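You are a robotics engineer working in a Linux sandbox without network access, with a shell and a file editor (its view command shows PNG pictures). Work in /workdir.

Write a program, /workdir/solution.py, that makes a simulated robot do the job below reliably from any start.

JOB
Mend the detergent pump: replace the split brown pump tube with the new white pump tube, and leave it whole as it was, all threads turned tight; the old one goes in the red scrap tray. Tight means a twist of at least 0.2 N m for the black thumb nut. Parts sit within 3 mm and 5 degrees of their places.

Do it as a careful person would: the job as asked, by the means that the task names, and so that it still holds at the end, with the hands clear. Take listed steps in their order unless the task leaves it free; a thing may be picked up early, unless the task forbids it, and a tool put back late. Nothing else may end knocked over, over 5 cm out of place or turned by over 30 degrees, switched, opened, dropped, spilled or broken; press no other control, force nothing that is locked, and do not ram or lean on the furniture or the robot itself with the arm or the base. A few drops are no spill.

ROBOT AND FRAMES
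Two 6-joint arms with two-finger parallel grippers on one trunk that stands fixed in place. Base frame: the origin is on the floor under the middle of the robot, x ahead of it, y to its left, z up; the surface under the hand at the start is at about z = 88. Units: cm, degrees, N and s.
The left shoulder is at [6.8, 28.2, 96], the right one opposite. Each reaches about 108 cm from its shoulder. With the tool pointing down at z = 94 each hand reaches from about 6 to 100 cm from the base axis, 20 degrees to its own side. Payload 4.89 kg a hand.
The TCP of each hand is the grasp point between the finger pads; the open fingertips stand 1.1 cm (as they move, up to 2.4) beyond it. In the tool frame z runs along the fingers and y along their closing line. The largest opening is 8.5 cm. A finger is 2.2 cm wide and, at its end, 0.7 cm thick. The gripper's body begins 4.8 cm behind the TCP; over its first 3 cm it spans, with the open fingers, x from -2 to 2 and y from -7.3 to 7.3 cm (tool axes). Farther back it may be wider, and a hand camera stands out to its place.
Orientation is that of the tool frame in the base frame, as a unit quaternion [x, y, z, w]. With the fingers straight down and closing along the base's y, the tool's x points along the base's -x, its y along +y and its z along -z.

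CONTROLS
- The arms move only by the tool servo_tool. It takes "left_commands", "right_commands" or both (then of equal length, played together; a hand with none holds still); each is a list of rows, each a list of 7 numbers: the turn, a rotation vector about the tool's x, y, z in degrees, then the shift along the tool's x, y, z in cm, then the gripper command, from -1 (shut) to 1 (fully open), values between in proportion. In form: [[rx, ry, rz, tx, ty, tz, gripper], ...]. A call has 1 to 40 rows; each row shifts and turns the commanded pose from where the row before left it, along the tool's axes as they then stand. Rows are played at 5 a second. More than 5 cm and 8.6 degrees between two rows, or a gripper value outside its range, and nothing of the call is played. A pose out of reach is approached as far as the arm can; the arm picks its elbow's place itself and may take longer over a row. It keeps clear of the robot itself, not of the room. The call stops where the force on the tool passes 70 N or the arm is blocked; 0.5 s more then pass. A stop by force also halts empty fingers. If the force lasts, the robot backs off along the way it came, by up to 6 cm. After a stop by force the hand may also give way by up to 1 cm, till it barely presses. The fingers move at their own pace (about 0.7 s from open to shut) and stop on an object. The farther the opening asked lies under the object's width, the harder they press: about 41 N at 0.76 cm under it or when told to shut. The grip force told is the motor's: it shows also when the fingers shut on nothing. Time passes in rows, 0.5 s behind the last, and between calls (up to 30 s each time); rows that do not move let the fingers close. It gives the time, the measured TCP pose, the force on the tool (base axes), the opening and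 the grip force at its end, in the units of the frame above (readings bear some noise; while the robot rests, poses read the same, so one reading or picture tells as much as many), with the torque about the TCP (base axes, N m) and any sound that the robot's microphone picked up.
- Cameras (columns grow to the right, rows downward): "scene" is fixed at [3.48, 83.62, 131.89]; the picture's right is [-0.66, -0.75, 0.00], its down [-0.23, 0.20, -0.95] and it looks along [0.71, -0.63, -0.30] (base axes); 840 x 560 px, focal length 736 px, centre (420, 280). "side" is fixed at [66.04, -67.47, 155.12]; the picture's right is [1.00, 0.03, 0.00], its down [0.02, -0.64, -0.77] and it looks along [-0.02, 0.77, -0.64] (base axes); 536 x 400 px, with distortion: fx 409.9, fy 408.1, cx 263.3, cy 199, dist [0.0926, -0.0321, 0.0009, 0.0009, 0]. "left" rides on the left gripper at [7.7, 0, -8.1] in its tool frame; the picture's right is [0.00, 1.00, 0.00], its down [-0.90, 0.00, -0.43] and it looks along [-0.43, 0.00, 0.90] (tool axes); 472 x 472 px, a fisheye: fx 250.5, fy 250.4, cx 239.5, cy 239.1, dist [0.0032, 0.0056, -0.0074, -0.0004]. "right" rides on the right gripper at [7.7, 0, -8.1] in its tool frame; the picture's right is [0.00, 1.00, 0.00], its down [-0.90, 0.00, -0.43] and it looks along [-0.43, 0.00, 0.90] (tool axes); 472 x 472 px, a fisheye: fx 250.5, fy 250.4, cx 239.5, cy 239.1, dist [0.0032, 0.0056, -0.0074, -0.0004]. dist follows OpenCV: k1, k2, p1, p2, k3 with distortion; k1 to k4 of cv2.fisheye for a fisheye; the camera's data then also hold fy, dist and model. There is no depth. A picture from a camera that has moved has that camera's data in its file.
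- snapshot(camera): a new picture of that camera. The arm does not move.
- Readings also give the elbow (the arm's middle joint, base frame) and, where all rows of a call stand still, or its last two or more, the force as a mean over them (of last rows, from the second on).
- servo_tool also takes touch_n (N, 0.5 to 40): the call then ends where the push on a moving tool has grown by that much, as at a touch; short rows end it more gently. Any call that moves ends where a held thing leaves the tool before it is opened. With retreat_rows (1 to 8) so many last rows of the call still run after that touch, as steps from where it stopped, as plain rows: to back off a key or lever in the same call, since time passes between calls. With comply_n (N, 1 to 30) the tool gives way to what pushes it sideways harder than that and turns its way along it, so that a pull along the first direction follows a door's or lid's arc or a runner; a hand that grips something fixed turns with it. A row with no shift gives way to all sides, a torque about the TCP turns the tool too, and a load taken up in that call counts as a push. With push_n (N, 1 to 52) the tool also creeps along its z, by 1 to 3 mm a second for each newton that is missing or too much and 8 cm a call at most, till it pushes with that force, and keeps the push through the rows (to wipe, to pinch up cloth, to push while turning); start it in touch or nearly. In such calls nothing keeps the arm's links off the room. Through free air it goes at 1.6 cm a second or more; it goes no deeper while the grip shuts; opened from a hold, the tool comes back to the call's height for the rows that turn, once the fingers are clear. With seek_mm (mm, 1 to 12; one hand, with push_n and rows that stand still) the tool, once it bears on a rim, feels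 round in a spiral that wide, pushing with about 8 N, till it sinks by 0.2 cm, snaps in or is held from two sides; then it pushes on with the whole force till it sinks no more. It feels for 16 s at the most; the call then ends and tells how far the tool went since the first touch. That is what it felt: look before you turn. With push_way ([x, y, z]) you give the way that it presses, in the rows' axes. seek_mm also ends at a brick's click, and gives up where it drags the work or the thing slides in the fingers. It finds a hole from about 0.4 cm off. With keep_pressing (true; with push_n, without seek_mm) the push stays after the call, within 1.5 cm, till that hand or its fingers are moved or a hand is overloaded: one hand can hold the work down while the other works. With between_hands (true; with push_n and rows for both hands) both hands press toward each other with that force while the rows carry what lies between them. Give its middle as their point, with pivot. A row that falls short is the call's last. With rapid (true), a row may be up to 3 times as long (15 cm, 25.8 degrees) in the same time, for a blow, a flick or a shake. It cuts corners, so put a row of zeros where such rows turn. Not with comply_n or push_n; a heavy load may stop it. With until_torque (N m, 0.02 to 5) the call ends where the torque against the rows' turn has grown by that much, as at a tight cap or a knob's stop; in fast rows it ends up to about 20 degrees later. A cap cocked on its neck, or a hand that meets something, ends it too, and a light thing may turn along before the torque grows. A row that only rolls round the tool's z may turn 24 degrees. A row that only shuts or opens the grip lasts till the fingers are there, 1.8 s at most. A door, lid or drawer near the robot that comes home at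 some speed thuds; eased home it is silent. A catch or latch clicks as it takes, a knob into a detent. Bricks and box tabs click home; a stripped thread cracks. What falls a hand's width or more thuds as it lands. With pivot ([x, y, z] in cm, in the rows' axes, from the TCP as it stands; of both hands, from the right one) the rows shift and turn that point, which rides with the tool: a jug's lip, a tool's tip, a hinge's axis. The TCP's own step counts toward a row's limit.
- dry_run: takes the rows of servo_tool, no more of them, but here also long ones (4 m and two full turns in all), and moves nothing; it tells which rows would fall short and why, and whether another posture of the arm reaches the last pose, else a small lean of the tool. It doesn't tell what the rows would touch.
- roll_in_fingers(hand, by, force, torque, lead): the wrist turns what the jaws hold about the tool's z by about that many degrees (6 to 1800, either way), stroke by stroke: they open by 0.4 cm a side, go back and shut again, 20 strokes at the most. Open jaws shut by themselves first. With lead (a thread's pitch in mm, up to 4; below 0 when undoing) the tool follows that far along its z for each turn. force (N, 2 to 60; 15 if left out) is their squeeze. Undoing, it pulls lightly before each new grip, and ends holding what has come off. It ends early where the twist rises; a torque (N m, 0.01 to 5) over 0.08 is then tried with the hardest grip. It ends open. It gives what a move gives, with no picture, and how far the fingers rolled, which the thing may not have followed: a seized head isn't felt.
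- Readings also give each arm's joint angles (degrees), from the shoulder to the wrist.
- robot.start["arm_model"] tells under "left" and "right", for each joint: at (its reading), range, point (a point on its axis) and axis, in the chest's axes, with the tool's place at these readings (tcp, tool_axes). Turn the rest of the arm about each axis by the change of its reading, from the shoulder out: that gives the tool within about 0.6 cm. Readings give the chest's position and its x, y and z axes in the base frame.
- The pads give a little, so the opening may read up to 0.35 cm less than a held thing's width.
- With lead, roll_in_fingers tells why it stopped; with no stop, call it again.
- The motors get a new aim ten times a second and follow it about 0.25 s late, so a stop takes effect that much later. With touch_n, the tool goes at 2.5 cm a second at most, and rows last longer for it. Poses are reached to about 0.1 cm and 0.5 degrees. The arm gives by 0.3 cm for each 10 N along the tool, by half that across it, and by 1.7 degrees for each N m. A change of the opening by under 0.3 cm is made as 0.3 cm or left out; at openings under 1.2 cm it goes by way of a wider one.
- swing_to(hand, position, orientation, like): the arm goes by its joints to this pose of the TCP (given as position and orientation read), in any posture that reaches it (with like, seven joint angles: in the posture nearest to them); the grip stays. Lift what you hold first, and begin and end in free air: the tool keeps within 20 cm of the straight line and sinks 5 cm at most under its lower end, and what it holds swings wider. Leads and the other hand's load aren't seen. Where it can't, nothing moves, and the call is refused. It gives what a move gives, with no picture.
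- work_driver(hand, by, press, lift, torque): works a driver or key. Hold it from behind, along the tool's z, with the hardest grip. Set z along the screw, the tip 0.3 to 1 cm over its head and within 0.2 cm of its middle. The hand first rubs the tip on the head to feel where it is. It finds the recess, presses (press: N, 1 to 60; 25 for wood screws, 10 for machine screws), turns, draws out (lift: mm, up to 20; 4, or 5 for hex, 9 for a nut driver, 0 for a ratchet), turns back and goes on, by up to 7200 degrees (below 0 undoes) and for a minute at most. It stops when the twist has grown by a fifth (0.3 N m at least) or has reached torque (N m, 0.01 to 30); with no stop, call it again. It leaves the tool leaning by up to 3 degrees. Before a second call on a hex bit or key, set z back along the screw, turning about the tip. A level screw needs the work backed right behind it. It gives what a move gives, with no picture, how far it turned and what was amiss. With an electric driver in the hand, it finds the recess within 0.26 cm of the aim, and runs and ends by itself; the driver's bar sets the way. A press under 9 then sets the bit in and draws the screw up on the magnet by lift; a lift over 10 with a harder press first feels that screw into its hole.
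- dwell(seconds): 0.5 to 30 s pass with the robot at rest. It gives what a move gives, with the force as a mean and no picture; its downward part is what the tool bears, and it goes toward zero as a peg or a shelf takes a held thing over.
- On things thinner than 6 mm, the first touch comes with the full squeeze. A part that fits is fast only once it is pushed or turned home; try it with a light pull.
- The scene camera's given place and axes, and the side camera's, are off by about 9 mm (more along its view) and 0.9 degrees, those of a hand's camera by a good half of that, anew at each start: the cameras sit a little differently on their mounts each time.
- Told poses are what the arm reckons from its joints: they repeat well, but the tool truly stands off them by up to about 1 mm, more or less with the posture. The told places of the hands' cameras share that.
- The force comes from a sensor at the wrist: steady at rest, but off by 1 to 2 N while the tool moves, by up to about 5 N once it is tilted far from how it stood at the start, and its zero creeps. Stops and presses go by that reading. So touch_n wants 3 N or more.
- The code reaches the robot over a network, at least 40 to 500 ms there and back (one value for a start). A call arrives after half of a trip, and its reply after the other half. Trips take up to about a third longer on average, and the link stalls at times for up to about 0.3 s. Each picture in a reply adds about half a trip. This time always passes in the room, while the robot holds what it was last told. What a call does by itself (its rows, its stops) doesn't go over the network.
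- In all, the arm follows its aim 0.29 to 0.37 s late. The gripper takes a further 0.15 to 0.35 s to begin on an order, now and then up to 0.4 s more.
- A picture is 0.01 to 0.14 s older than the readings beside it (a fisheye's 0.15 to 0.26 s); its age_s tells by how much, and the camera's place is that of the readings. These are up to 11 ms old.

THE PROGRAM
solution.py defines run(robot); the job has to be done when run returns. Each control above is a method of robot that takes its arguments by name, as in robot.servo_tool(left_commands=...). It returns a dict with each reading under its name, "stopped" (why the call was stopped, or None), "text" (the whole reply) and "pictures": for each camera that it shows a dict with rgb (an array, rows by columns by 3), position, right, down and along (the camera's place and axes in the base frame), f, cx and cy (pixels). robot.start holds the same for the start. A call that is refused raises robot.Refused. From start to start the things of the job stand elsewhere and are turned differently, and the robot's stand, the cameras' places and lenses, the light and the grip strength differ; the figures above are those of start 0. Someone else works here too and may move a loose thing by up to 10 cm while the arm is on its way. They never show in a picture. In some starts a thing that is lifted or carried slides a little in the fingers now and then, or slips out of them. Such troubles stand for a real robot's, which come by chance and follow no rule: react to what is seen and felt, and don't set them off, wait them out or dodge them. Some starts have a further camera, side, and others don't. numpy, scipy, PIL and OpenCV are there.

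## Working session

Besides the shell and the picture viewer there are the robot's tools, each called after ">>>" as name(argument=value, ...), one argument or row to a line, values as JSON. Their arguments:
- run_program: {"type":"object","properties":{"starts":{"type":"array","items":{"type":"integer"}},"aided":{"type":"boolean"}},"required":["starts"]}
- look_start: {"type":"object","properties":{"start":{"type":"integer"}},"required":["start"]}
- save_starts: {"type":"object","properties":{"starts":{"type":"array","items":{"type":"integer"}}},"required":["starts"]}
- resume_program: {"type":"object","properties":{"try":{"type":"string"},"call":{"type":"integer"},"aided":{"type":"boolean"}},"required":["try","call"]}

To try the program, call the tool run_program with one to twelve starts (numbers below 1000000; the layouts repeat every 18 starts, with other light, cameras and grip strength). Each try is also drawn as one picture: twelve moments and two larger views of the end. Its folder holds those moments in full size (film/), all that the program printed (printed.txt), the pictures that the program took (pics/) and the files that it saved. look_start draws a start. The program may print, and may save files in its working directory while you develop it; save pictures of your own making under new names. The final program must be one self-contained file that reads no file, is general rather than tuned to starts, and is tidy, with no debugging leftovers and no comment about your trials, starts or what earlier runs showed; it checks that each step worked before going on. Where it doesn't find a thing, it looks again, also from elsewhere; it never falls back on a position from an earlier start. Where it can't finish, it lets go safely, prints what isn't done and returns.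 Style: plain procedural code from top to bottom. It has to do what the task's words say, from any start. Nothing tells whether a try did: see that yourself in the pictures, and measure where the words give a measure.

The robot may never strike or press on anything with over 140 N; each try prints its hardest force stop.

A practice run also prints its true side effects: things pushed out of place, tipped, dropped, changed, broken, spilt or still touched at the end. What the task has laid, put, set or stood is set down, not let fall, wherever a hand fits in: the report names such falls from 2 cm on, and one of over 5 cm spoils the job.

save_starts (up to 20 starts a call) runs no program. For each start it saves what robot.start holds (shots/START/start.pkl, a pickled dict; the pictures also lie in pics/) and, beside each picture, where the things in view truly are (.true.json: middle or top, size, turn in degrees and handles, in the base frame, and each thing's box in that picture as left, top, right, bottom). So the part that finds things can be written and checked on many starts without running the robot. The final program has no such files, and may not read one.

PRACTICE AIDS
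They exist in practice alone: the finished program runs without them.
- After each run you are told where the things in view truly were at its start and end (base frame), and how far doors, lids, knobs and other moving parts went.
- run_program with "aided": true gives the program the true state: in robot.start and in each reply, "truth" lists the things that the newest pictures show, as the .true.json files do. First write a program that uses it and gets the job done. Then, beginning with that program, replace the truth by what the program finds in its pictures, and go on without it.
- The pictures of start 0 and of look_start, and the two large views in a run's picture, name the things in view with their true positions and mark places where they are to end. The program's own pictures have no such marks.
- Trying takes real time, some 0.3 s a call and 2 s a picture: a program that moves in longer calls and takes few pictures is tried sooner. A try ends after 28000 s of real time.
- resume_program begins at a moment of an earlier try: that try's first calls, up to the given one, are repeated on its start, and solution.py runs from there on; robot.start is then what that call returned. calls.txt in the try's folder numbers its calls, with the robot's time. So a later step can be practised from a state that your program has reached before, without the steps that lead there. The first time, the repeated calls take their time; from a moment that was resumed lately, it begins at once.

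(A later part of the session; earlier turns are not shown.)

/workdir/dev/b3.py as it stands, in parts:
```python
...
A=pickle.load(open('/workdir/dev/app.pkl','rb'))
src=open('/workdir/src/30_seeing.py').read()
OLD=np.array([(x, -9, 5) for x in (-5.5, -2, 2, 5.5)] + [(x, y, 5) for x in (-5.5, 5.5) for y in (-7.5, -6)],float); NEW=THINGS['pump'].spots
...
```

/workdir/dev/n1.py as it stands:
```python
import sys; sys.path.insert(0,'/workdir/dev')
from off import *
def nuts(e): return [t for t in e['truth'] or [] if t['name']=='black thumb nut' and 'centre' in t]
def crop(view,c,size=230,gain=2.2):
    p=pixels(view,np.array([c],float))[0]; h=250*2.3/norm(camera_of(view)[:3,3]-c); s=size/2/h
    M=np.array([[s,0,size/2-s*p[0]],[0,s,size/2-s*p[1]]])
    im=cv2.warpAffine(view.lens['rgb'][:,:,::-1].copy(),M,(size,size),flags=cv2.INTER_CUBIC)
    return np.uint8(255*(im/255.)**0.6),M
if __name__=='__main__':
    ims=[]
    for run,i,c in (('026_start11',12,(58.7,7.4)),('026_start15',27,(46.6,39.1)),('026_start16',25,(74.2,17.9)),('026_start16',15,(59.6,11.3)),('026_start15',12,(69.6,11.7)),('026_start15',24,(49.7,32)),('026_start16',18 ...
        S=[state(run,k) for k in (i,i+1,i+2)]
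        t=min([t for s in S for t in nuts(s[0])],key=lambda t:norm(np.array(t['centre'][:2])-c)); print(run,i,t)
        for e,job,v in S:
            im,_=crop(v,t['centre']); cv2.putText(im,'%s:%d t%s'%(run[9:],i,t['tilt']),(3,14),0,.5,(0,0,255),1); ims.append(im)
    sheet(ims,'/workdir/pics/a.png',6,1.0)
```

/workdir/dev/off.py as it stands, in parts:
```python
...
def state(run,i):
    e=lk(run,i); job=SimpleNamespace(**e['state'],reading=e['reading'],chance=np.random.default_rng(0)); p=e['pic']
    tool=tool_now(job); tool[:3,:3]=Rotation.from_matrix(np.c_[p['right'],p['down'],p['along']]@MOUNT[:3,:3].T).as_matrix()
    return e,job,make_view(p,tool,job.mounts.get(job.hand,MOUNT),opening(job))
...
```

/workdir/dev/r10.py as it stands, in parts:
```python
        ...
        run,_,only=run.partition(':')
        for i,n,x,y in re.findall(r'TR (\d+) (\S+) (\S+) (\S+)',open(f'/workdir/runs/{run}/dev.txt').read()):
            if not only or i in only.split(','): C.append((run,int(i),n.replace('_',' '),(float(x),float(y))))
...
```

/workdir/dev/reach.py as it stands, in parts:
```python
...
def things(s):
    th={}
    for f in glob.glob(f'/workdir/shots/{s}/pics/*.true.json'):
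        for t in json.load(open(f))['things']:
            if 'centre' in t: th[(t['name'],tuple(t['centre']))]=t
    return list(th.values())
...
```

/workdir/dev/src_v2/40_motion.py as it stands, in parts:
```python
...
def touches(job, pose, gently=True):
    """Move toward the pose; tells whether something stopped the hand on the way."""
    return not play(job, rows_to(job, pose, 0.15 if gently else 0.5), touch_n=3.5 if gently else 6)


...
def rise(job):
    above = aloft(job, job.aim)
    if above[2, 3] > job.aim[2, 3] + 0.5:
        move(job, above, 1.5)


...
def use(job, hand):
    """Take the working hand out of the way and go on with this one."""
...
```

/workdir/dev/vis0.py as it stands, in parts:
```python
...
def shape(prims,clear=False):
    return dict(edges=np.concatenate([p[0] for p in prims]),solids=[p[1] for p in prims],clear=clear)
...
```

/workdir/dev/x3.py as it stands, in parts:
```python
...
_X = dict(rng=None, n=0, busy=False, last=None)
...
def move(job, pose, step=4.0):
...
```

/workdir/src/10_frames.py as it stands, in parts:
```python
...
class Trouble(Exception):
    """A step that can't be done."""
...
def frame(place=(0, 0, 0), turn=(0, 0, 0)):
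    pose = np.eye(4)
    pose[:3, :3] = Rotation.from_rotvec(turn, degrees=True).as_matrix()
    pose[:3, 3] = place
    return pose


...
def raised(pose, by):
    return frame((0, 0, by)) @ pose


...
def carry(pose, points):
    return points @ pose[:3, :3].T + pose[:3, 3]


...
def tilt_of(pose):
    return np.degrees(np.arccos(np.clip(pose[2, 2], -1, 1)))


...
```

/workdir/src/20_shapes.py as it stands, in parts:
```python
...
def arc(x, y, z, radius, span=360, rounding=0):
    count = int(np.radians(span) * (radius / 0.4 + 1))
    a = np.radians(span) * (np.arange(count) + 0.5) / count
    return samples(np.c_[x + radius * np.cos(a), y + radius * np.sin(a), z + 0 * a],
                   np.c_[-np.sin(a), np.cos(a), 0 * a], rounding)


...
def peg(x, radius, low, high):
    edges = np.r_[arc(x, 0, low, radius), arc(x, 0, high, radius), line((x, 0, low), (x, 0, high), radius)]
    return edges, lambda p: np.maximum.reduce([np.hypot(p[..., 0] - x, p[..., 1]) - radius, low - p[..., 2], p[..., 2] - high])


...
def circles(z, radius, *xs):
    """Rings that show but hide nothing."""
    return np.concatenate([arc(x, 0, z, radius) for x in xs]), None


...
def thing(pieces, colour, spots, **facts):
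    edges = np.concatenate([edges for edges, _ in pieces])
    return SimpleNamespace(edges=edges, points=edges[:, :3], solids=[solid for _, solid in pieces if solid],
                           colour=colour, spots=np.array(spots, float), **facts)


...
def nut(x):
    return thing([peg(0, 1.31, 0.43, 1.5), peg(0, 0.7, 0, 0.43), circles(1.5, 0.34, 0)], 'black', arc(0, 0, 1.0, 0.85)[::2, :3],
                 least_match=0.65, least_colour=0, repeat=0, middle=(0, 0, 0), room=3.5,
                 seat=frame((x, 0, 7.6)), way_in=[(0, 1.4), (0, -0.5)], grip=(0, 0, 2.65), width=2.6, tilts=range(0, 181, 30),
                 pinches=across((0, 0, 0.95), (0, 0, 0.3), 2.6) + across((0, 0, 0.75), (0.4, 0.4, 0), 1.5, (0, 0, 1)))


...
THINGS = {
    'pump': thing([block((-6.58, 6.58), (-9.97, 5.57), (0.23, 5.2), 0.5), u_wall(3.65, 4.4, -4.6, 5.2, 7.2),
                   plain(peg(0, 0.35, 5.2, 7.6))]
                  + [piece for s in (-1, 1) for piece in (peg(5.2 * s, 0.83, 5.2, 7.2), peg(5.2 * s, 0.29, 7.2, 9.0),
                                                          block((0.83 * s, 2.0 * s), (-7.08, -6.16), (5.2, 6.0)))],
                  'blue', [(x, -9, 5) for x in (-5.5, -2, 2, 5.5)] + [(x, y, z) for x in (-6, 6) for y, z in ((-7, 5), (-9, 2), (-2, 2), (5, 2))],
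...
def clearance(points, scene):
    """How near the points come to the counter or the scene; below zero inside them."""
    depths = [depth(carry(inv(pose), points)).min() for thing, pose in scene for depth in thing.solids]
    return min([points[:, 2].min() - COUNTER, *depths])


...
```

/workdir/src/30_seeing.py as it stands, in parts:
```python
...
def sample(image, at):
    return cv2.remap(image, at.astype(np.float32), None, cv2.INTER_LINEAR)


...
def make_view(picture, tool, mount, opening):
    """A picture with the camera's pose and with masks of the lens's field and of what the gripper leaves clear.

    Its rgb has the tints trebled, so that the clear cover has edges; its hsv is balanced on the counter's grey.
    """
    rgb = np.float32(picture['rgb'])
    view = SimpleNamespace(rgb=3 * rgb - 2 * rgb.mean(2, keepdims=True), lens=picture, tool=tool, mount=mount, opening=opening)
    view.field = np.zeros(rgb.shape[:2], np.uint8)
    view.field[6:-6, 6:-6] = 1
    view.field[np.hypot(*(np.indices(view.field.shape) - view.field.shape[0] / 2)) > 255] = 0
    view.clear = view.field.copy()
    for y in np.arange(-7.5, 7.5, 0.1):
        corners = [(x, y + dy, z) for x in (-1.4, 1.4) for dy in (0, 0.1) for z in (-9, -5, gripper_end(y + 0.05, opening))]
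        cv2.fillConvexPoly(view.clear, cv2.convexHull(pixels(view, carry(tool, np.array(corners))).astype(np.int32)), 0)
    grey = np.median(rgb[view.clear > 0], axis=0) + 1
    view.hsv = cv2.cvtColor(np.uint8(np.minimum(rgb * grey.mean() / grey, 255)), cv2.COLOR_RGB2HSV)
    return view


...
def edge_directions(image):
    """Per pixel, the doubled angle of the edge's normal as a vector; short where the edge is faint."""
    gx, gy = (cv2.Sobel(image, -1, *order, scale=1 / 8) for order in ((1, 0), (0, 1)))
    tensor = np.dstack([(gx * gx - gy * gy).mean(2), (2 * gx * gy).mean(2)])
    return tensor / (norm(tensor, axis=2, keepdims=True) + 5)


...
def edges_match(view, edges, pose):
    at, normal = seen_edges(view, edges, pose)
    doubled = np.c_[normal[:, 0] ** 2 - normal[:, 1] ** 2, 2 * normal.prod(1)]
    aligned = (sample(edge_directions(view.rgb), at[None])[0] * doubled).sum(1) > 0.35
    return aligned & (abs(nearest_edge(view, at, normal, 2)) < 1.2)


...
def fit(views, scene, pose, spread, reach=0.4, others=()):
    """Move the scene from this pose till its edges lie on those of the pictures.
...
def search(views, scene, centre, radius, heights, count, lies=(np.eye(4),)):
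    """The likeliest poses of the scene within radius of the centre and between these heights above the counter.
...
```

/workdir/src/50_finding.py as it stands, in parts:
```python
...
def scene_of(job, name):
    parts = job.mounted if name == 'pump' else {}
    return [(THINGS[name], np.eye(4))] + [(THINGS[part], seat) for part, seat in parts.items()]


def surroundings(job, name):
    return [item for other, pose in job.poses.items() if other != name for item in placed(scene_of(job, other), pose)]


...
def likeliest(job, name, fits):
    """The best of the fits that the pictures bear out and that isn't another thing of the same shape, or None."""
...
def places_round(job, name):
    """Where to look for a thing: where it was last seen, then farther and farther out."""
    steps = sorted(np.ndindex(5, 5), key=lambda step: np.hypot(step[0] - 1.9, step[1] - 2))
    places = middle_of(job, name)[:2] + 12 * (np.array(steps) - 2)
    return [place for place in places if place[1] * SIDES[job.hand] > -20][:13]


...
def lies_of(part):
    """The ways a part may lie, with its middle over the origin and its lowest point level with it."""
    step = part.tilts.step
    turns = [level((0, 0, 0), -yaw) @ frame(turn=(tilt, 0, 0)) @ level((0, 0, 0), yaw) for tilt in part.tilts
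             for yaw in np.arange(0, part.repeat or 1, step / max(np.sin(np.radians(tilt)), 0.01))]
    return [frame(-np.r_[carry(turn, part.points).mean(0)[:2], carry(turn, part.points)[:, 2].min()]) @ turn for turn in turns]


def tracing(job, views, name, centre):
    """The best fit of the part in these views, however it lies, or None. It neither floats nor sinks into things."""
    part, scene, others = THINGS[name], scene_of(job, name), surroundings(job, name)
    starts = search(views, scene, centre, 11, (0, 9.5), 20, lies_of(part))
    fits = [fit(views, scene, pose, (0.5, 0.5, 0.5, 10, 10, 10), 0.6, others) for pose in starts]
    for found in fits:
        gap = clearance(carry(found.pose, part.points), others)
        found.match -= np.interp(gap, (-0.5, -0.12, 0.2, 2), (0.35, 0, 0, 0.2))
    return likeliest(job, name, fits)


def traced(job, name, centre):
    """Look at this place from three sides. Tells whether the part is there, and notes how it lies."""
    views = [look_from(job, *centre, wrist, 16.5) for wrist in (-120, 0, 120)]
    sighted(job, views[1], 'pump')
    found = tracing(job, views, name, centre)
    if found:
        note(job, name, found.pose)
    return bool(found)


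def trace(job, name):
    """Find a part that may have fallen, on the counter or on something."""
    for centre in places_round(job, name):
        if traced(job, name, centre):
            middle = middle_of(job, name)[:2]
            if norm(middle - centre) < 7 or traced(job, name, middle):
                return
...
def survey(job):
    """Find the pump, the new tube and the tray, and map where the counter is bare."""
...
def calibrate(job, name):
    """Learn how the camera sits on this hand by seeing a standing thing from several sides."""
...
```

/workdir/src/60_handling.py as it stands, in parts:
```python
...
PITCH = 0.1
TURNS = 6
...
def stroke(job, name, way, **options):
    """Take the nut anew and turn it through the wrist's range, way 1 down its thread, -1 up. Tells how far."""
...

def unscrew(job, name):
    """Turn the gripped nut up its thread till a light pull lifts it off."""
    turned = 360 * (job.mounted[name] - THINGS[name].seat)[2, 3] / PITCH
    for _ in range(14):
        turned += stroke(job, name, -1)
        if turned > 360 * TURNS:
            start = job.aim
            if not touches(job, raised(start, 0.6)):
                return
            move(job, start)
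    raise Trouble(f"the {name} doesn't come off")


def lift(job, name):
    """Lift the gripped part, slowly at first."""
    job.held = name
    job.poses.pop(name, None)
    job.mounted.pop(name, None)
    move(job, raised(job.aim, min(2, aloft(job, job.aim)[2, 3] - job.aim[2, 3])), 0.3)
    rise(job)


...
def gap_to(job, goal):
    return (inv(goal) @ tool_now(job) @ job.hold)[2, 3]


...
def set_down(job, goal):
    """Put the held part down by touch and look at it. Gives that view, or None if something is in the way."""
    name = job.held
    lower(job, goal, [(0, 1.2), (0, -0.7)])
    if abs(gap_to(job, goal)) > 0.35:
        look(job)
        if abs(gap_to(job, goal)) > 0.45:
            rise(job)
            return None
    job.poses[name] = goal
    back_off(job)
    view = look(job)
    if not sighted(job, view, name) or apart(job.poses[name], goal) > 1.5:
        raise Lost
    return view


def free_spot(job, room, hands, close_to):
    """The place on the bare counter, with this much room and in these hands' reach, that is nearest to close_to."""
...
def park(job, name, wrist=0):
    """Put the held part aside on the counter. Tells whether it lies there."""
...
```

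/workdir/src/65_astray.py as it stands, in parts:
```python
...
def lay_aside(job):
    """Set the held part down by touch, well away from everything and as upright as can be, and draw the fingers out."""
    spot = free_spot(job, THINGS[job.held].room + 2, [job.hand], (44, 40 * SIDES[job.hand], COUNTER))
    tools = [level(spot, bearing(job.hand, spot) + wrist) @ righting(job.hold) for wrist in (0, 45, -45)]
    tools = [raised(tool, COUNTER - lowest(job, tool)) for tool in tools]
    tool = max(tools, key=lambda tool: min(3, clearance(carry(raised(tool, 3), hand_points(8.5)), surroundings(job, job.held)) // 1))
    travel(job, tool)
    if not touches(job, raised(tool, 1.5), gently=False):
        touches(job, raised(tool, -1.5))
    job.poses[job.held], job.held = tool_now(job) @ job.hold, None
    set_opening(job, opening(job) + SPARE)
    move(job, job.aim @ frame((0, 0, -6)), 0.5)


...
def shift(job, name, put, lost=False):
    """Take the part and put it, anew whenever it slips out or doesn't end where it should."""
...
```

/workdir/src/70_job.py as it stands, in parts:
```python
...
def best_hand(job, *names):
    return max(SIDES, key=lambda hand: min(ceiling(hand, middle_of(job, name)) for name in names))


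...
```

View /workdir/pics/a.png

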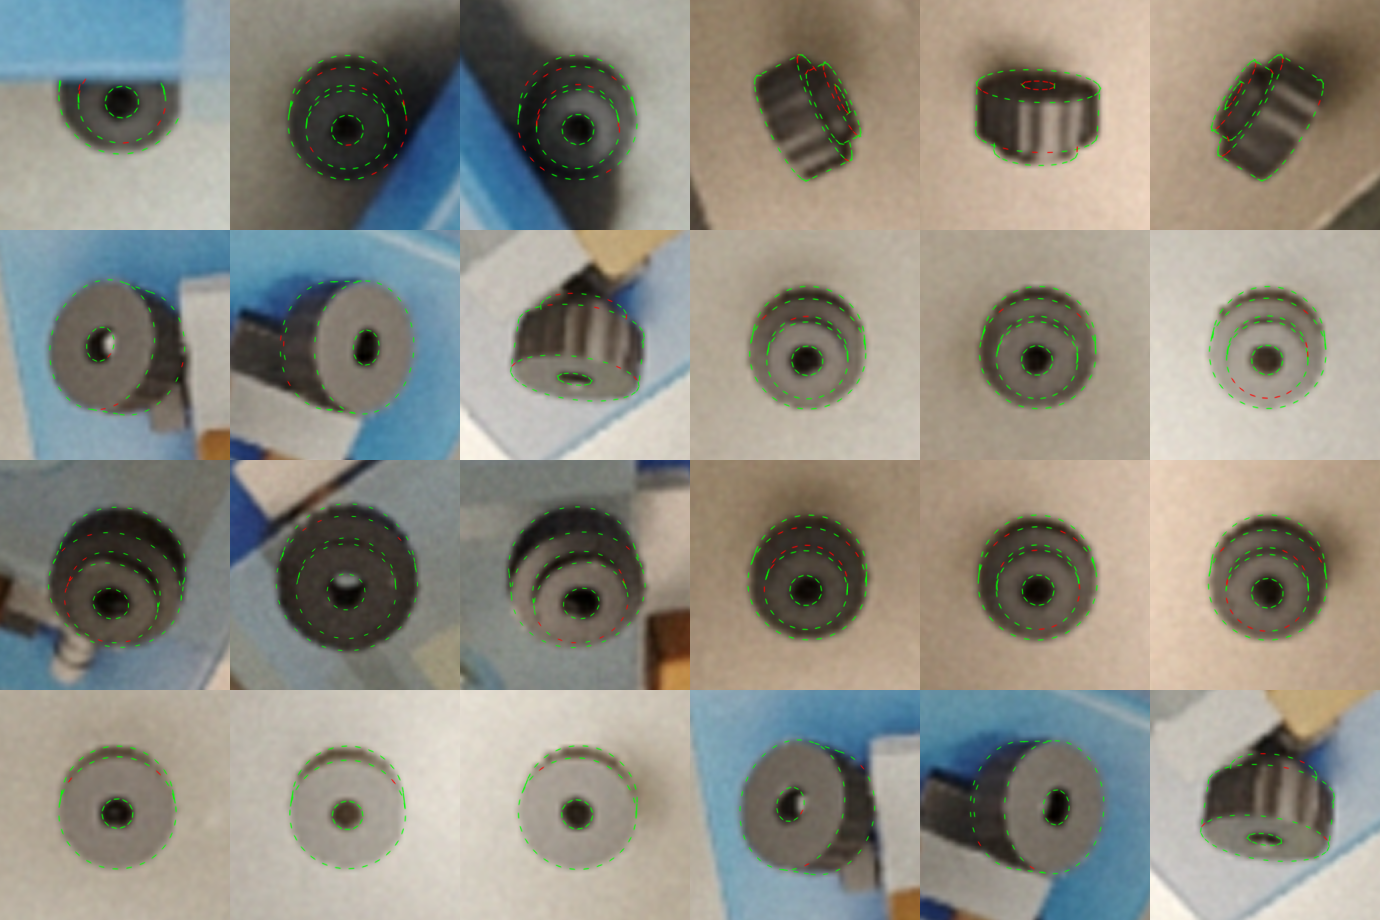

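```bash
cd /workdir; cp -r src dev/src_v3; python - <<'E'
import re
p='src/20_shapes.py'; s=open(p).read()
s=s.replace("""    return thing([peg(0, 1.31, 0.43, 1.5), peg(0, 0.7, 0, 0.43), circles(1.5, 0.34, 0)], 'black', arc(0, 0, 1.0, 0.85)[::2, :3],
""","""    return thing([peg(0, 1.31, 0.43, 1.5), peg(0, 0.83, 0, 0.43), circles(1.5, 0.34, 0), circles(0, 0.34, 0)],
                 'black', arc(0, 0, 1.0, 0.85)[::2, :3],
""")
open(p,'w').write(s)
E
cat dev/r10.py
cat > dev/n3.py <<'E'
import sys,re,os; sys.path.insert(0,'/workdir/dev')
from n1 import *
import vt
G=vt.tracing.__globals__
def cases(pat='nut'):
    out=[]
    for f in sorted(glob.glob('/workdir/runs/0[2-9]*/dev.txt')):
        run=f.split('/')[-2]
        for m in re.finditer(r' TR (\d+) (\S+) (\S+) (\S+)',open(f).read()):
            if pat in m[2]: out.append((run,int(m[1]),m[2].replace('_',' '),np.array([float(m[3]),float(m[4])])))
    return out
def one(c):
    run,i,name,centre=c
    S=[state(run,k) for k in (i,i+1,i+2)]; e,job,_=S[-1]; views=[s[2] for s in S]
    ts=[t for s in S for t in nuts(s[0])]
    oth=[carry(p,np.array([0,0,.75])) for th,p in surroundings(job,name) if len(th.points)==len(THINGS[name].points)]
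    ts=[t for t in ts if all(norm(o-t['centre'])>1 for o in oth)]
    t=ts[0] if ts else None
    F=[]; of=G['fit']
    def fit2(*a,**k): F.append(of(*a,**k)); return F[-1]
    G['fit']=fit2; t0=time.time()
    try: f=tracing(job,views,name,centre)
    finally: G['fit']=of
    def cen(x): return carry(x.pose,np.array([0,0,.75]))
    def good(x): return t and norm(cen(x)-t['centre'])<.3 and abs(tilt_of(x.pose)-t['tilt'])<10
    ok=[x for x in F if good(x)]; F=[x for x in F if x.shown>.4 and all(norm(o-cen(x))>1.1 for o in oth)]
    wr=[x for x in F if not good(x) and t and norm(cen(x)-t['centre'])<1.5 and abs(tilt_of(x.pose)-t['tilt'])>20]; far=[x for x in F if not t or norm(cen(x)-t['centre'])>=1.5]
    b=lambda L: max([x.match for x in L],default=0)
    d=norm(np.array(t['centre'][:2])-centre) if t else 99
    res='ok' if f and good(f) else 'none' if not f else 'WRONG t%.0f d%.2f'%(tilt_of(f.pose),norm(cen(f)-t['centre']) if t else 99)
    if res=='none' and abs(np.array(t['centre'][:2])-centre).max()<10.5 if t else False: res='MISSED'
    return '%s:%d d%.0f z%s t%s  true %.2f (%d hits) turned %.2f far %.2f  %s %.0fs'%(run,i,d,t and t['centre'][2],t and t['tilt'],b(ok),len(ok),b(wr),b(far),res,time.time()-t0)
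if __name__=='__main__':
    from multiprocessing import Pool
    C=cases(); 
    if len(sys.argv)>1: C=[c for c in C if re.search(sys.argv[1],'%s:%d'%c[:2])]
    with Pool(2) as P:
        for r in P.imap(one,C): print(r,flush=True)
E
OMP_NUM_THREADS=1 python dev/n3.py
```

```text
import sys,re; sys.path.insert(0,'/workdir/dev')
from r9 import *
from multiprocessing import Pool
cv2.setNumThreads(1)
def one(a):
    retrace(*a); sys.stdout.flush()
if __name__=='__main__':
    C=[]
    for run in sys.argv[1:]:
        run,_,only=run.partition(':')
        for i,n,x,y in re.findall(r'TR (\d+) (\S+) (\S+) (\S+)',open(f'/workdir/runs/{run}/dev.txt').read()):
            if not only or i in only.split(','): C.append((run,int(i),n.replace('_',' '),(float(x),float(y))))
    with Pool(2) as p: p.map(one,C,1)
021_start0:12 d25 z0.7 t0  true 0.00 (0 hits) turned 0.00 far 0.17  none 2s
021_start0:15 d13 z0.7 t0  true 0.00 (0 hits) turned 0.00 far 0.15  none 2s
021_start0:18 d25 z0.7 t0  true 0.00 (0 hits) turned 0.00 far 0.11  none 2s
021_start0:21 d30 z0.7 t0  true 0.00 (0 hits) turned 0.00 far 0.21  none 2s
021_start0:24 d36 z0.7 t0  true 0.00 (0 hits) turned 0.00 far 0.05  none 2s
021_start0:27 d13 z0.7 t0  true 0.00 (0 hits) turned 0.00 far 0.18  none 2s
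021_start0:30 d21 z0.7 t0  true 0.00 (0 hits) turned 0.00 far 0.16  none 2s
021_start0:33 d36 z0.7 t0  true 0.00 (0 hits) turned 0.00 far 0.22  none 2s
021_start0:36 d40 z0.7 t0  true 0.00 (0 hits) turned 0.00 far 0.35  none 2s
021_start0:39 d6 z0.7 t0  true 0.00 (0 hits) turned 0.00 far 0.18  MISSED 2s
021_start0:42 d30 z0.7 t0  true 0.00 (0 hits) turned 0.00 far 0.31  none 2s
021_start0:45 d38 z0.7 t0  true 0.00 (0 hits) turned 0.00 far 0.17  none 2s
021_start0:48 d48 z0.7 t0  true 0.00 (0 hits) turned 0.00 far 0.24  none 2s
023_start5:21 d0 z88.7 t0  true 0.96 (2 hits) turned 0.51 far 0.43  ok 2s
024_start3:24 d0 z88.7 t0  true 0.96 (2 hits) turned 0.57 far 0.05  ok 2s
024_start8:12 d2 z88.7 t0  true 0.97 (2 hits) turned 0.54 far 0.25  ok 2s
024_start8:16 d5 z88.7 t0  true 0.98 (2 hits) turned 0.53 far 0.29  ok 2s
025_start11:12 d0 z88.7 t0  true 0.85 (2 hits) turned 0.45 far 0.35  ok 2s
025_start11:15 d9 z88.7 t0  true 0.97 (2 hits) turned 0.53 far 0.52  ok 2s
025_start11:18 d0 z88.7 t0  true 0.92 (2 hits) turned 0.58 far 0.55  ok 2s
025_start12:71 d0 z88.7 t0  true 0.98 (2 hits) turned 0.61 far 0.33  ok 2s
025_start13:62 d0 z93.9 t0  true 0.91 (2 hits) turned 0.51 far 0.50  ok 2s
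025_start13:65 d0 z88.7 t0  true 0.96 (2 hits) turned 0.56 far 0.31  ok 2s
025_start6:15 d7 z88.7 t0  true 0.95 (2 hits) turned 0.48 far 0.00  ok 1s
025_start6:18 d0 z88.7 t0  true 0.95 (2 hits) turned 0.48 far 0.40  ok 2s
026_start11:12 d0 z88.7 t180  true 0.72 (2 hits) turned 0.50 far 0.44  ok 2s
026_start11:15 d12 z88.7 t180  true 0.00 (0 hits) turned 0.42 far 0.36  none 2s
026_start11:18 d12 z88.7 t180  true 0.00 (0 hits) turned 0.50 far 0.47  none 2s
026_start11:21 d12 z88.7 t180  true 0.00 (0 hits) turned 0.00 far 0.12  none 1s
026_start11:24 d12 z88.7 t180  true 0.00 (0 hits) turned 0.00 far 0.15  none 2s
026_start11:27 d17 z88.7 t180  true 0.00 (0 hits) turned 0.00 far 0.29  none 2s
026_start11:30 d17 z88.7 t180  true 0.00 (0 hits) turned 0.48 far 0.45  none 2s
026_start11:33 d17 z88.7 t180  true 0.00 (0 hits) turned 0.00 far 0.45  none 2s
026_start11:36 d17 z88.7 t180  true 0.00 (0 hits) turned 0.00 far 0.00  none 1s
026_start11:39 d24 z88.7 t180  true 0.00 (0 hits) turned 0.00 far 0.46  none 2s
026_start11:42 d24 z88.7 t180  true 0.00 (0 hits) turned 0.00 far 0.43  none 2s
026_start11:45 d24 z88.7 t180  true 0.00 (0 hits) turned 0.00 far 0.26  none 2s
026_start11:48 d24 z88.7 t180  true 0.00 (0 hits) turned 0.00 far 0.16  none 2s
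026_start15:12 d3 z96.4 t180  true 0.84 (2 hits) turned 0.79 far 0.38  ok 2s
026_start15:15 d0 z96.4 t180  true 0.81 (1 hits) turned 0.77 far 0.09  ok 2s
026_start15:18 d0 z88.7 t180  true 0.84 (1 hits) turned 0.61 far 0.27  ok 2s
026_start15:21 d8 z88.7 t180  true 0.83 (2 hits) turned 0.56 far 0.27  ok 2s
026_start15:24 d0 z88.7 t180  true 0.86 (1 hits) turned 0.71 far 0.29  ok 2s
026_start15:27 d1 z89.2 t90  true 0.00 (0 hits) turned 0.53 far 0.30  MISSED 2s
026_start15:30 d11 z89.2 t90  true 0.00 (0 hits) turned 0.58 far 0.43  none 2s
026_start15:33 d12 z89.2 t90  true 0.00 (0 hits) turned 0.44 far 0.35  none 2s
026_start15:36 d13 z89.2 t90  true 0.00 (0 hits) turned 0.00 far 0.33  none 2s
026_start15:39 d13 z89.2 t90  true 0.00 (0 hits) turned 0.00 far 0.31  none 2s
026_start15:42 d16 z89.2 t90  true 0.00 (0 hits) turned 0.00 far 0.45  none 2s
026_start15:45 d17 z89.2 t90  true 0.00 (0 hits) turned 0.00 far 0.36  none 2s
026_start15:48 d17 z89.2 t90  true 0.00 (0 hits) turned 0.00 far 0.33  none 2s
026_start15:51 d18 z89.2 t90  true 0.00 (0 hits) turned 0.00 far 0.29  none 2s
026_start15:54 d23 z89.2 t90  true 0.00 (0 hits) turned 0.00 far 0.33  none 2s
026_start15:57 d24 z89.2 t90  true 0.00 (0 hits) turned 0.00 far 0.39  none 2s
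026_start15:60 d25 z89.2 t90  true 0.00 (0 hits) turned 0.00 far 0.18  none 2s
026_start15:63 d25 z89.2 t90  true 0.00 (0 hits) turned 0.00 far 0.26  none 2s
026_start16:12 d11 z88.7 t180  true 0.90 (2 hits) turned 0.60 far 0.44  ok 2s
026_start16:15 d0 z88.7 t180  true 0.91 (2 hits) turned 0.74 far 0.44  ok 2s
026_start16:18 d1 z88.7 t0  true 0.95 (2 hits) turned 0.53 far 0.31  ok 2s
026_start16:25 d1 z94.3 t43  true 0.00 (0 hits) turned 0.57 far 0.00  MISSED 2s
026_start16:28 d12 z94.3 t43  true 0.00 (0 hits) turned 0.00 far 0.30  none 2s
026_start16:31 d13 z94.3 t43  true 0.00 (0 hits) turned 0.00 far 0.42  none 2s
026_start16:34 d11 z94.3 t43  true 0.88 (1 hits) turned 0.43 far 0.30  ok 2s
026_start16:37 d1 z94.3 t43  true 0.00 (0 hits) turned 0.58 far 0.20  MISSED 2s
026_start16:40 d12 z94.3 t43  true 0.00 (0 hits) turned 0.00 far 0.34  none 2s
026_start16:43 d17 z94.3 t43  true 0.00 (0 hits) turned 0.00 far 0.49  none 2s
026_start16:46 d17 z94.3 t43  true 0.00 (0 hits) turned 0.00 far 0.31  none 2s
026_start16:49 d17 z94.3 t43  true 0.00 (0 hits) turned 0.00 far 0.32  none 2s
026_start16:52 d17 z94.3 t43  true 0.00 (0 hits) turned 0.29 far 0.33  none 2s
026_start16:55 d24 z94.3 t43  true 0.00 (0 hits) turned 0.00 far 0.26  none 2s
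026_start16:58 d25 z94.3 t43  true 0.00 (0 hits) turned 0.00 far 0.34  none 2s
026_start16:61 d23 z94.3 t43  true 0.00 (0 hits) turned 0.00 far 0.38  none 2s
026_start16:64 d24 z94.3 t43  true 0.00 (0 hits) turned 0.00 far 0.38  none 2s
026_start17:72 d0 z96.3 t0  true 0.95 (2 hits) turned 0.24 far 0.35  ok 2s
026_start17:75 d0 z88.7 t0  true 0.92 (2 hits) turned 0.62 far 0.04  ok 2s
026_start17:83 d0 z96.9 t0  true 0.81 (2 hits) turned 0.39 far 0.00  ok 2s
```

```bash
cd /workdir; python - <<'E'
p='src/50_finding.py'; s=open(p).read()
a=s.index('def tracing('); b=s.index('def traced(')
s=s[:a]+'''def tracing(job, views, name, centre):
    """The best fit of the part in these views, however it lies, or None. It neither floats nor sinks into things."""
    part, scene, others = THINGS[name], scene_of(job, name), surroundings(job, name)
    middle = frame(part.points.mean(0))
    size = norm(carry(inv(middle), part.points), axis=1).max()

    def lying(pose):
        found = fit(views, [(part, inv(middle))], pose @ middle, [0.5] * 3 + [40 / size] * 3, REACH(size), others)
        found.pose = found.pose @ inv(middle)
        gap = clearance(carry(found.pose, part.points), others)
        found.match -= np.interp(gap, (-0.4, -0.12, 0.2, 2), (0.35, 0, 0, 0.2))
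        return found

    fits = [lying(pose) for pose in search(views, scene, centre, 11, (0, 9.5), 20, lies_of(part))]
    for rank, *turn in job.chance.normal(0, 1, (NHOP, 4)):
        fits.sort(key=merit, reverse=True)
        if 0.3 < fits[0].match < 0.85:
            fits.append(lying(fits[int(rank ** 2)].pose @ middle @ frame(turn=np.multiply(turn, TURN / size)) @ inv(middle)))
    return likeliest(job, name, fits)


REACH = lambda size: 0.6
NHOP = 60
TURN = 50


'''+s[b:]
s=s.replace("12 * (np.array(steps) - 2)","10 * (np.array(steps) - 2)")
open(p,'w').write(s)
E
cat > dev/n4.py <<'E'
from n3 import *
from multiprocessing import Pool
cv2.setNumThreads(1)
C=[c for c in cases() if re.search(r'026_start11:(12|15|18|39)|026_start15:(12|24|27|30|42)|026_start16:(25|34|37|43)|025_start11:(15|18)|026_start17:83','%s:%d'%c[:2])]
for cfg in sys.argv[1:]:
    exec(cfg,G); print('==',cfg)
    with Pool(2) as P:
        for r in P.imap(one,C): print(r,flush=True)
E
cd dev; OMP_NUM_THREADS=1 python n4.py "REACH=lambda s:0.6" "REACH=lambda s:0.35"
```

```text
== REACH=lambda s:0.6
025_start11:15 d9 z88.7 t0  true 0.97 (2 hits) turned 0.58 far 0.53  ok 2s
025_start11:18 d0 z88.7 t0  true 0.89 (2 hits) turned 0.58 far 0.54  ok 2s
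026_start11:12 d0 z88.7 t180  true 0.74 (25 hits) turned 0.48 far 0.44  ok 9s
026_start11:15 d12 z88.7 t180  true 0.00 (0 hits) turned 0.48 far 0.58  none 9s
026_start11:18 d12 z88.7 t180  true 0.74 (4 hits) turned 0.49 far 0.47  ok 9s
026_start11:39 d24 z88.7 t180  true 0.00 (0 hits) turned 0.00 far 0.45  none 9s
026_start15:12 d3 z96.4 t180  true 0.84 (24 hits) turned 0.80 far 0.38  ok 9s
026_start15:24 d0 z88.7 t180  true 0.87 (1 hits) turned 0.63 far 0.26  ok 2s
026_start15:27 d1 z89.2 t90  true 0.50 (2 hits) turned 0.54 far 0.29  MISSED 9s
026_start15:30 d11 z89.2 t90  true 0.70 (16 hits) turned 0.60 far 0.44  ok 9s
026_start15:42 d16 z89.2 t90  true 0.00 (0 hits) turned 0.00 far 0.47  none 9s
026_start16:25 d1 z94.3 t43  true 0.86 (1 hits) turned 0.56 far 0.00  ok 3s
026_start16:34 d11 z94.3 t43  true 0.87 (1 hits) turned 0.43 far 0.31  ok 2s
026_start16:37 d1 z94.3 t43  true 0.86 (1 hits) turned 0.59 far 0.21  ok 2s
026_start16:43 d17 z94.3 t43  true 0.00 (0 hits) turned 0.00 far 0.50  none 9s
026_start17:83 d0 z96.9 t0  true 0.78 (41 hits) turned 0.44 far 0.00  ok 9s
== REACH=lambda s:0.35
025_start11:15 d9 z88.7 t0  true 0.97 (2 hits) turned 0.53 far 0.40  ok 2s
025_start11:18 d0 z88.7 t0  true 0.89 (2 hits) turned 0.58 far 0.54  ok 2s
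026_start11:12 d0 z88.7 t180  true 0.74 (25 hits) turned 0.45 far 0.48  ok 9s
026_start11:15 d12 z88.7 t180  true 0.00 (0 hits) turned 0.41 far 0.52  none 9s
026_start11:18 d12 z88.7 t180  true 0.00 (0 hits) turned 0.53 far 0.41  none 10s
026_start11:39 d24 z88.7 t180  true 0.00 (0 hits) turned 0.00 far 0.46  none 10s
026_start15:12 d3 z96.4 t180  true 0.84 (26 hits) turned 0.79 far 0.34  ok 10s
026_start15:24 d0 z88.7 t180  true 0.86 (2 hits) turned 0.64 far 0.32  ok 2s
026_start15:27 d1 z89.2 t90  true 0.49 (2 hits) turned 0.54 far 0.34  MISSED 10s
026_start15:30 d11 z89.2 t90  true 0.69 (14 hits) turned 0.61 far 0.41  ok 10s
026_start15:42 d16 z89.2 t90  true 0.00 (0 hits) turned 0.00 far 0.47  none 10s
026_start16:25 d1 z94.3 t43  true 0.85 (3 hits) turned 0.57 far 0.00  ok 3s
026_start16:34 d11 z94.3 t43  true 0.87 (1 hits) turned 0.53 far 0.28  ok 2s
026_start16:37 d1 z94.3 t43  true 0.00 (0 hits) turned 0.52 far 0.00  MISSED 9s
026_start16:43 d17 z94.3 t43  true 0.00 (0 hits) turned 0.00 far 0.51  none 9s
026_start17:83 d0 z96.9 t0  true 0.78 (28 hits) turned 0.50 far 0.00  ok 9s
```

```bash
cd /workdir/dev; cat > n5.py <<'E'
from n3 import *
import cProfile,pstats
c=[c for c in cases() if c[:2]==('026_start15',27)][0]
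cProfile.run('print(one(c))','/tmp/pr'); pstats.Stats('/tmp/pr').sort_stats('cumtime').print_stats(22)
E
OMP_NUM_THREADS=1 python n5.py | cut -c1-150 | tail -30
```

```text
         4859340 function calls (4859338 primitive calls) in 10.870 seconds

   Ordered by: cumulative time
   List reduced from 268 to 22 due to restriction <22>

   ncalls  tottime  percall  cumtime  percall filename:lineno(function)
        1    0.000    0.000   10.870   10.870 {built-in method builtins.exec}
        1    0.000    0.000   10.870   10.870 <string>:1(<module>)
        1    0.000    0.000   10.870   10.870 /workdir/dev/n3.py:12(one)
        1    0.002    0.002   10.798   10.798 <string>:761(tracing)
       74    0.002    0.000   10.409    0.141 <string>:767(lying)
       74    0.001    0.000   10.330    0.140 /workdir/dev/n3.py:20(fit2)
       74    0.096    0.001   10.329    0.140 <string>:409(fit)
      888    0.002    0.000    4.304    0.005 <string>:419(<genexpr>)
      666    0.025    0.000    4.302    0.006 <string>:380(visible_edges)
   110508    4.238    0.000    4.238    0.000 {method 'reduce' of 'numpy.ufunc' objects}
     1339    0.187    0.000    4.021    0.003 <string>:335(hidden)
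     2220    0.049    0.000    2.931    0.001 <string>:390(edge_misses)
      222    0.009    0.000    2.764    0.012 <string>:397(edges_match)
     8140    0.547    0.000    2.760    0.000 <string>:123(depth)
      300    0.319    0.001    2.645    0.009 <string>:319(edge_directions)
    16435    0.295    0.000    1.697    0.000 <string>:326(outline)
    11271    0.009    0.000    1.539    0.000 {method 'mean' of 'numpy.ndarray' objects}
     8144    0.005    0.000    1.420    0.000 {method 'max' of 'numpy.ndarray' objects}
```

```bash
cd /workdir; python - <<'E'
p='src/50_finding.py'; s=open(p).read()
a=s.index('def tracing('); b=s.index('def traced(')
s=s[:a]+'''def tracing(job, views, name, centre):
    """The best fit of the part in these views, however it lies, or None. It neither floats nor sinks into things."""
    part, others = THINGS[name], surroundings(job, name)
    middle = frame(part.points.mean(0))
    size = norm(carry(inv(middle), part.points), axis=1).max()

    def fit_from(pose, turn=(0, 0, 0)):
        found = fit(views, [(part, inv(middle))], pose @ middle @ frame(turn=turn), [0.5] * 3 + [40 / size] * 3, 0.6, others)
        found.pose = found.pose @ inv(middle)
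        gap = clearance(carry(found.pose, part.points), others)
        found.match -= np.interp(gap, (-0.4, -0.12, 0.2, 2), (0.35, 0, 0, 0.2))
        return found

    fits = [fit_from(pose) for pose in search(views, scene_of(job, name), centre, 11, (0, 9.5), 20, lies_of(part))]
    for turn in job.chance.standard_t(3, (int(250 / size), 3)) * 60 / size:
        best = max(fits, key=merit)
        if 0.3 < best.match < 0.8:
            fits.append(fit_from(best.pose, turn))
    return likeliest(job, name, fits)


'''+s[b:]
open(p,'w').write(s)
p='src/30_seeing.py'; s=open(p).read()
s=s.replace("sample(edge_directions(view.rgb), at[None])","sample(view.directions, at[None])")
s=s.replace("""    view.field = np.zeros(rgb.shape[:2], np.uint8)
""","""    view.directions = edge_directions(view.rgb)
    view.field = np.zeros(rgb.shape[:2], np.uint8)
""")
open(p,'w').write(s)
E
cd dev; OMP_NUM_THREADS=1 python n4.py "pass"
```

```text
== pass
025_start11:15 d9 z88.7 t0  true 0.97 (2 hits) turned 0.58 far 0.53  ok 2s
025_start11:18 d0 z88.7 t0  true 0.89 (2 hits) turned 0.58 far 0.54  ok 2s
026_start11:12 d0 z88.7 t180  true 0.74 (47 hits) turned 0.49 far 0.44  ok 16s
026_start11:15 d12 z88.7 t180  true 0.00 (0 hits) turned 0.52 far 0.60  none 16s
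026_start11:18 d12 z88.7 t180  true 0.00 (0 hits) turned 0.49 far 0.47  none 16s
026_start11:39 d24 z88.7 t180  true 0.00 (0 hits) turned 0.00 far 0.48  none 16s
026_start15:12 d3 z96.4 t180  true 0.83 (2 hits) turned 0.80 far 0.38  ok 2s
026_start15:24 d0 z88.7 t180  true 0.87 (1 hits) turned 0.63 far 0.26  ok 2s
026_start15:27 d1 z89.2 t90  true 0.65 (38 hits) turned 0.55 far 0.29  ok 16s
026_start15:30 d11 z89.2 t90  true 0.70 (43 hits) turned 0.62 far 0.44  ok 16s
026_start15:42 d16 z89.2 t90  true 0.00 (0 hits) turned 0.00 far 0.49  none 16s
026_start16:25 d1 z94.3 t43  true 0.84 (1 hits) turned 0.56 far 0.00  ok 2s
026_start16:34 d11 z94.3 t43  true 0.87 (1 hits) turned 0.43 far 0.31  ok 2s
026_start16:37 d1 z94.3 t43  true 0.87 (2 hits) turned 0.59 far 0.21  ok 2s
026_start16:43 d17 z94.3 t43  true 0.00 (0 hits) turned 0.00 far 0.50  none 15s
026_start17:83 d0 z96.9 t0  true 0.78 (79 hits) turned 0.51 far 0.00  ok 15s
```

```bash
cd /workdir; python - <<'E'
p='src/60_handling.py'; s=open(p).read()
a=s.index('def unscrew('); b=s.index('def lift(')
s=s[:a]+'''def unscrew(job, name):
    """Turn the gripped nut up its thread till a light pull lifts it off."""
    turned = 360 * (job.mounted[name] - THINGS[name].seat)[2, 3] / PITCH
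    for _ in range(14):
        if turned > 360 * (TURNS - 1.5):
            start = job.aim
            if not touches(job, raised(start, 0.6)):
                return
            move(job, start)
        turned += stroke(job, name, -1, **({'until_torque': 0.2} if turned > 360 else {}))
    raise Trouble(f"the {name} doesn't come off")


'''+s[b:]
s=s.replace("""    if abs(gap_to(job, goal)) > 0.35:
        rise(job)
        return False
    job.mounted""","""    if abs(gap_to(job, goal)) > 0.35:
        park(job, name)
        return False
    job.mounted""")
open(p,'w').write(s)
p='src/20_shapes.py'; s=open(p).read()
s=s.replace("least_match=0.65, least_colour=0, repeat=0","least_match=0.58, least_colour=0, repeat=0")
open(p,'w').write(s)
p='src/65_astray.py'; s=open(p).read()
s=s.replace("free_spot(job, THINGS[job.held].room + 2, [job.hand]","free_spot(job, 9.5, [job.hand]")
open(p,'w').write(s)
E
cat > dev/x4.py <<'E'


# ======== experiment: nut drops only
def mend(job):
    survey(job)
    use(job, best_hand(job, 'pump', 'new tube'))
    calibrate(job, 'pump')
    job.to_do = ['x'] * 50
    global P_UP, P_FLAT
    for n, name in enumerate(('first nut', 'second nut')):
        _X['n'] = 0
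        P_UP = 1.0 if n == 0 else 0.15
        shift(job, name, park)
        _X['n'] = 0
        shift(job, name, mount)
_lay = lay_aside
def lay_aside(job):
    n = _X['n']; _X['n'] = 99
    try: _lay(job)
    finally: _X['n'] = n
_unscrew = unscrew
def unscrew(job, name):
    global P_UP
    if _X['n']: P_UP = 0.15
    _unscrew(job, name)
MAXN = 2; P_FLAT = 0.9; WEIGHT = {}; LIMIT = 3000
E
dev/mk.sh dev/wrap.py dev/x3.py dev/x4.py
```

```text
1399 solution.py
```

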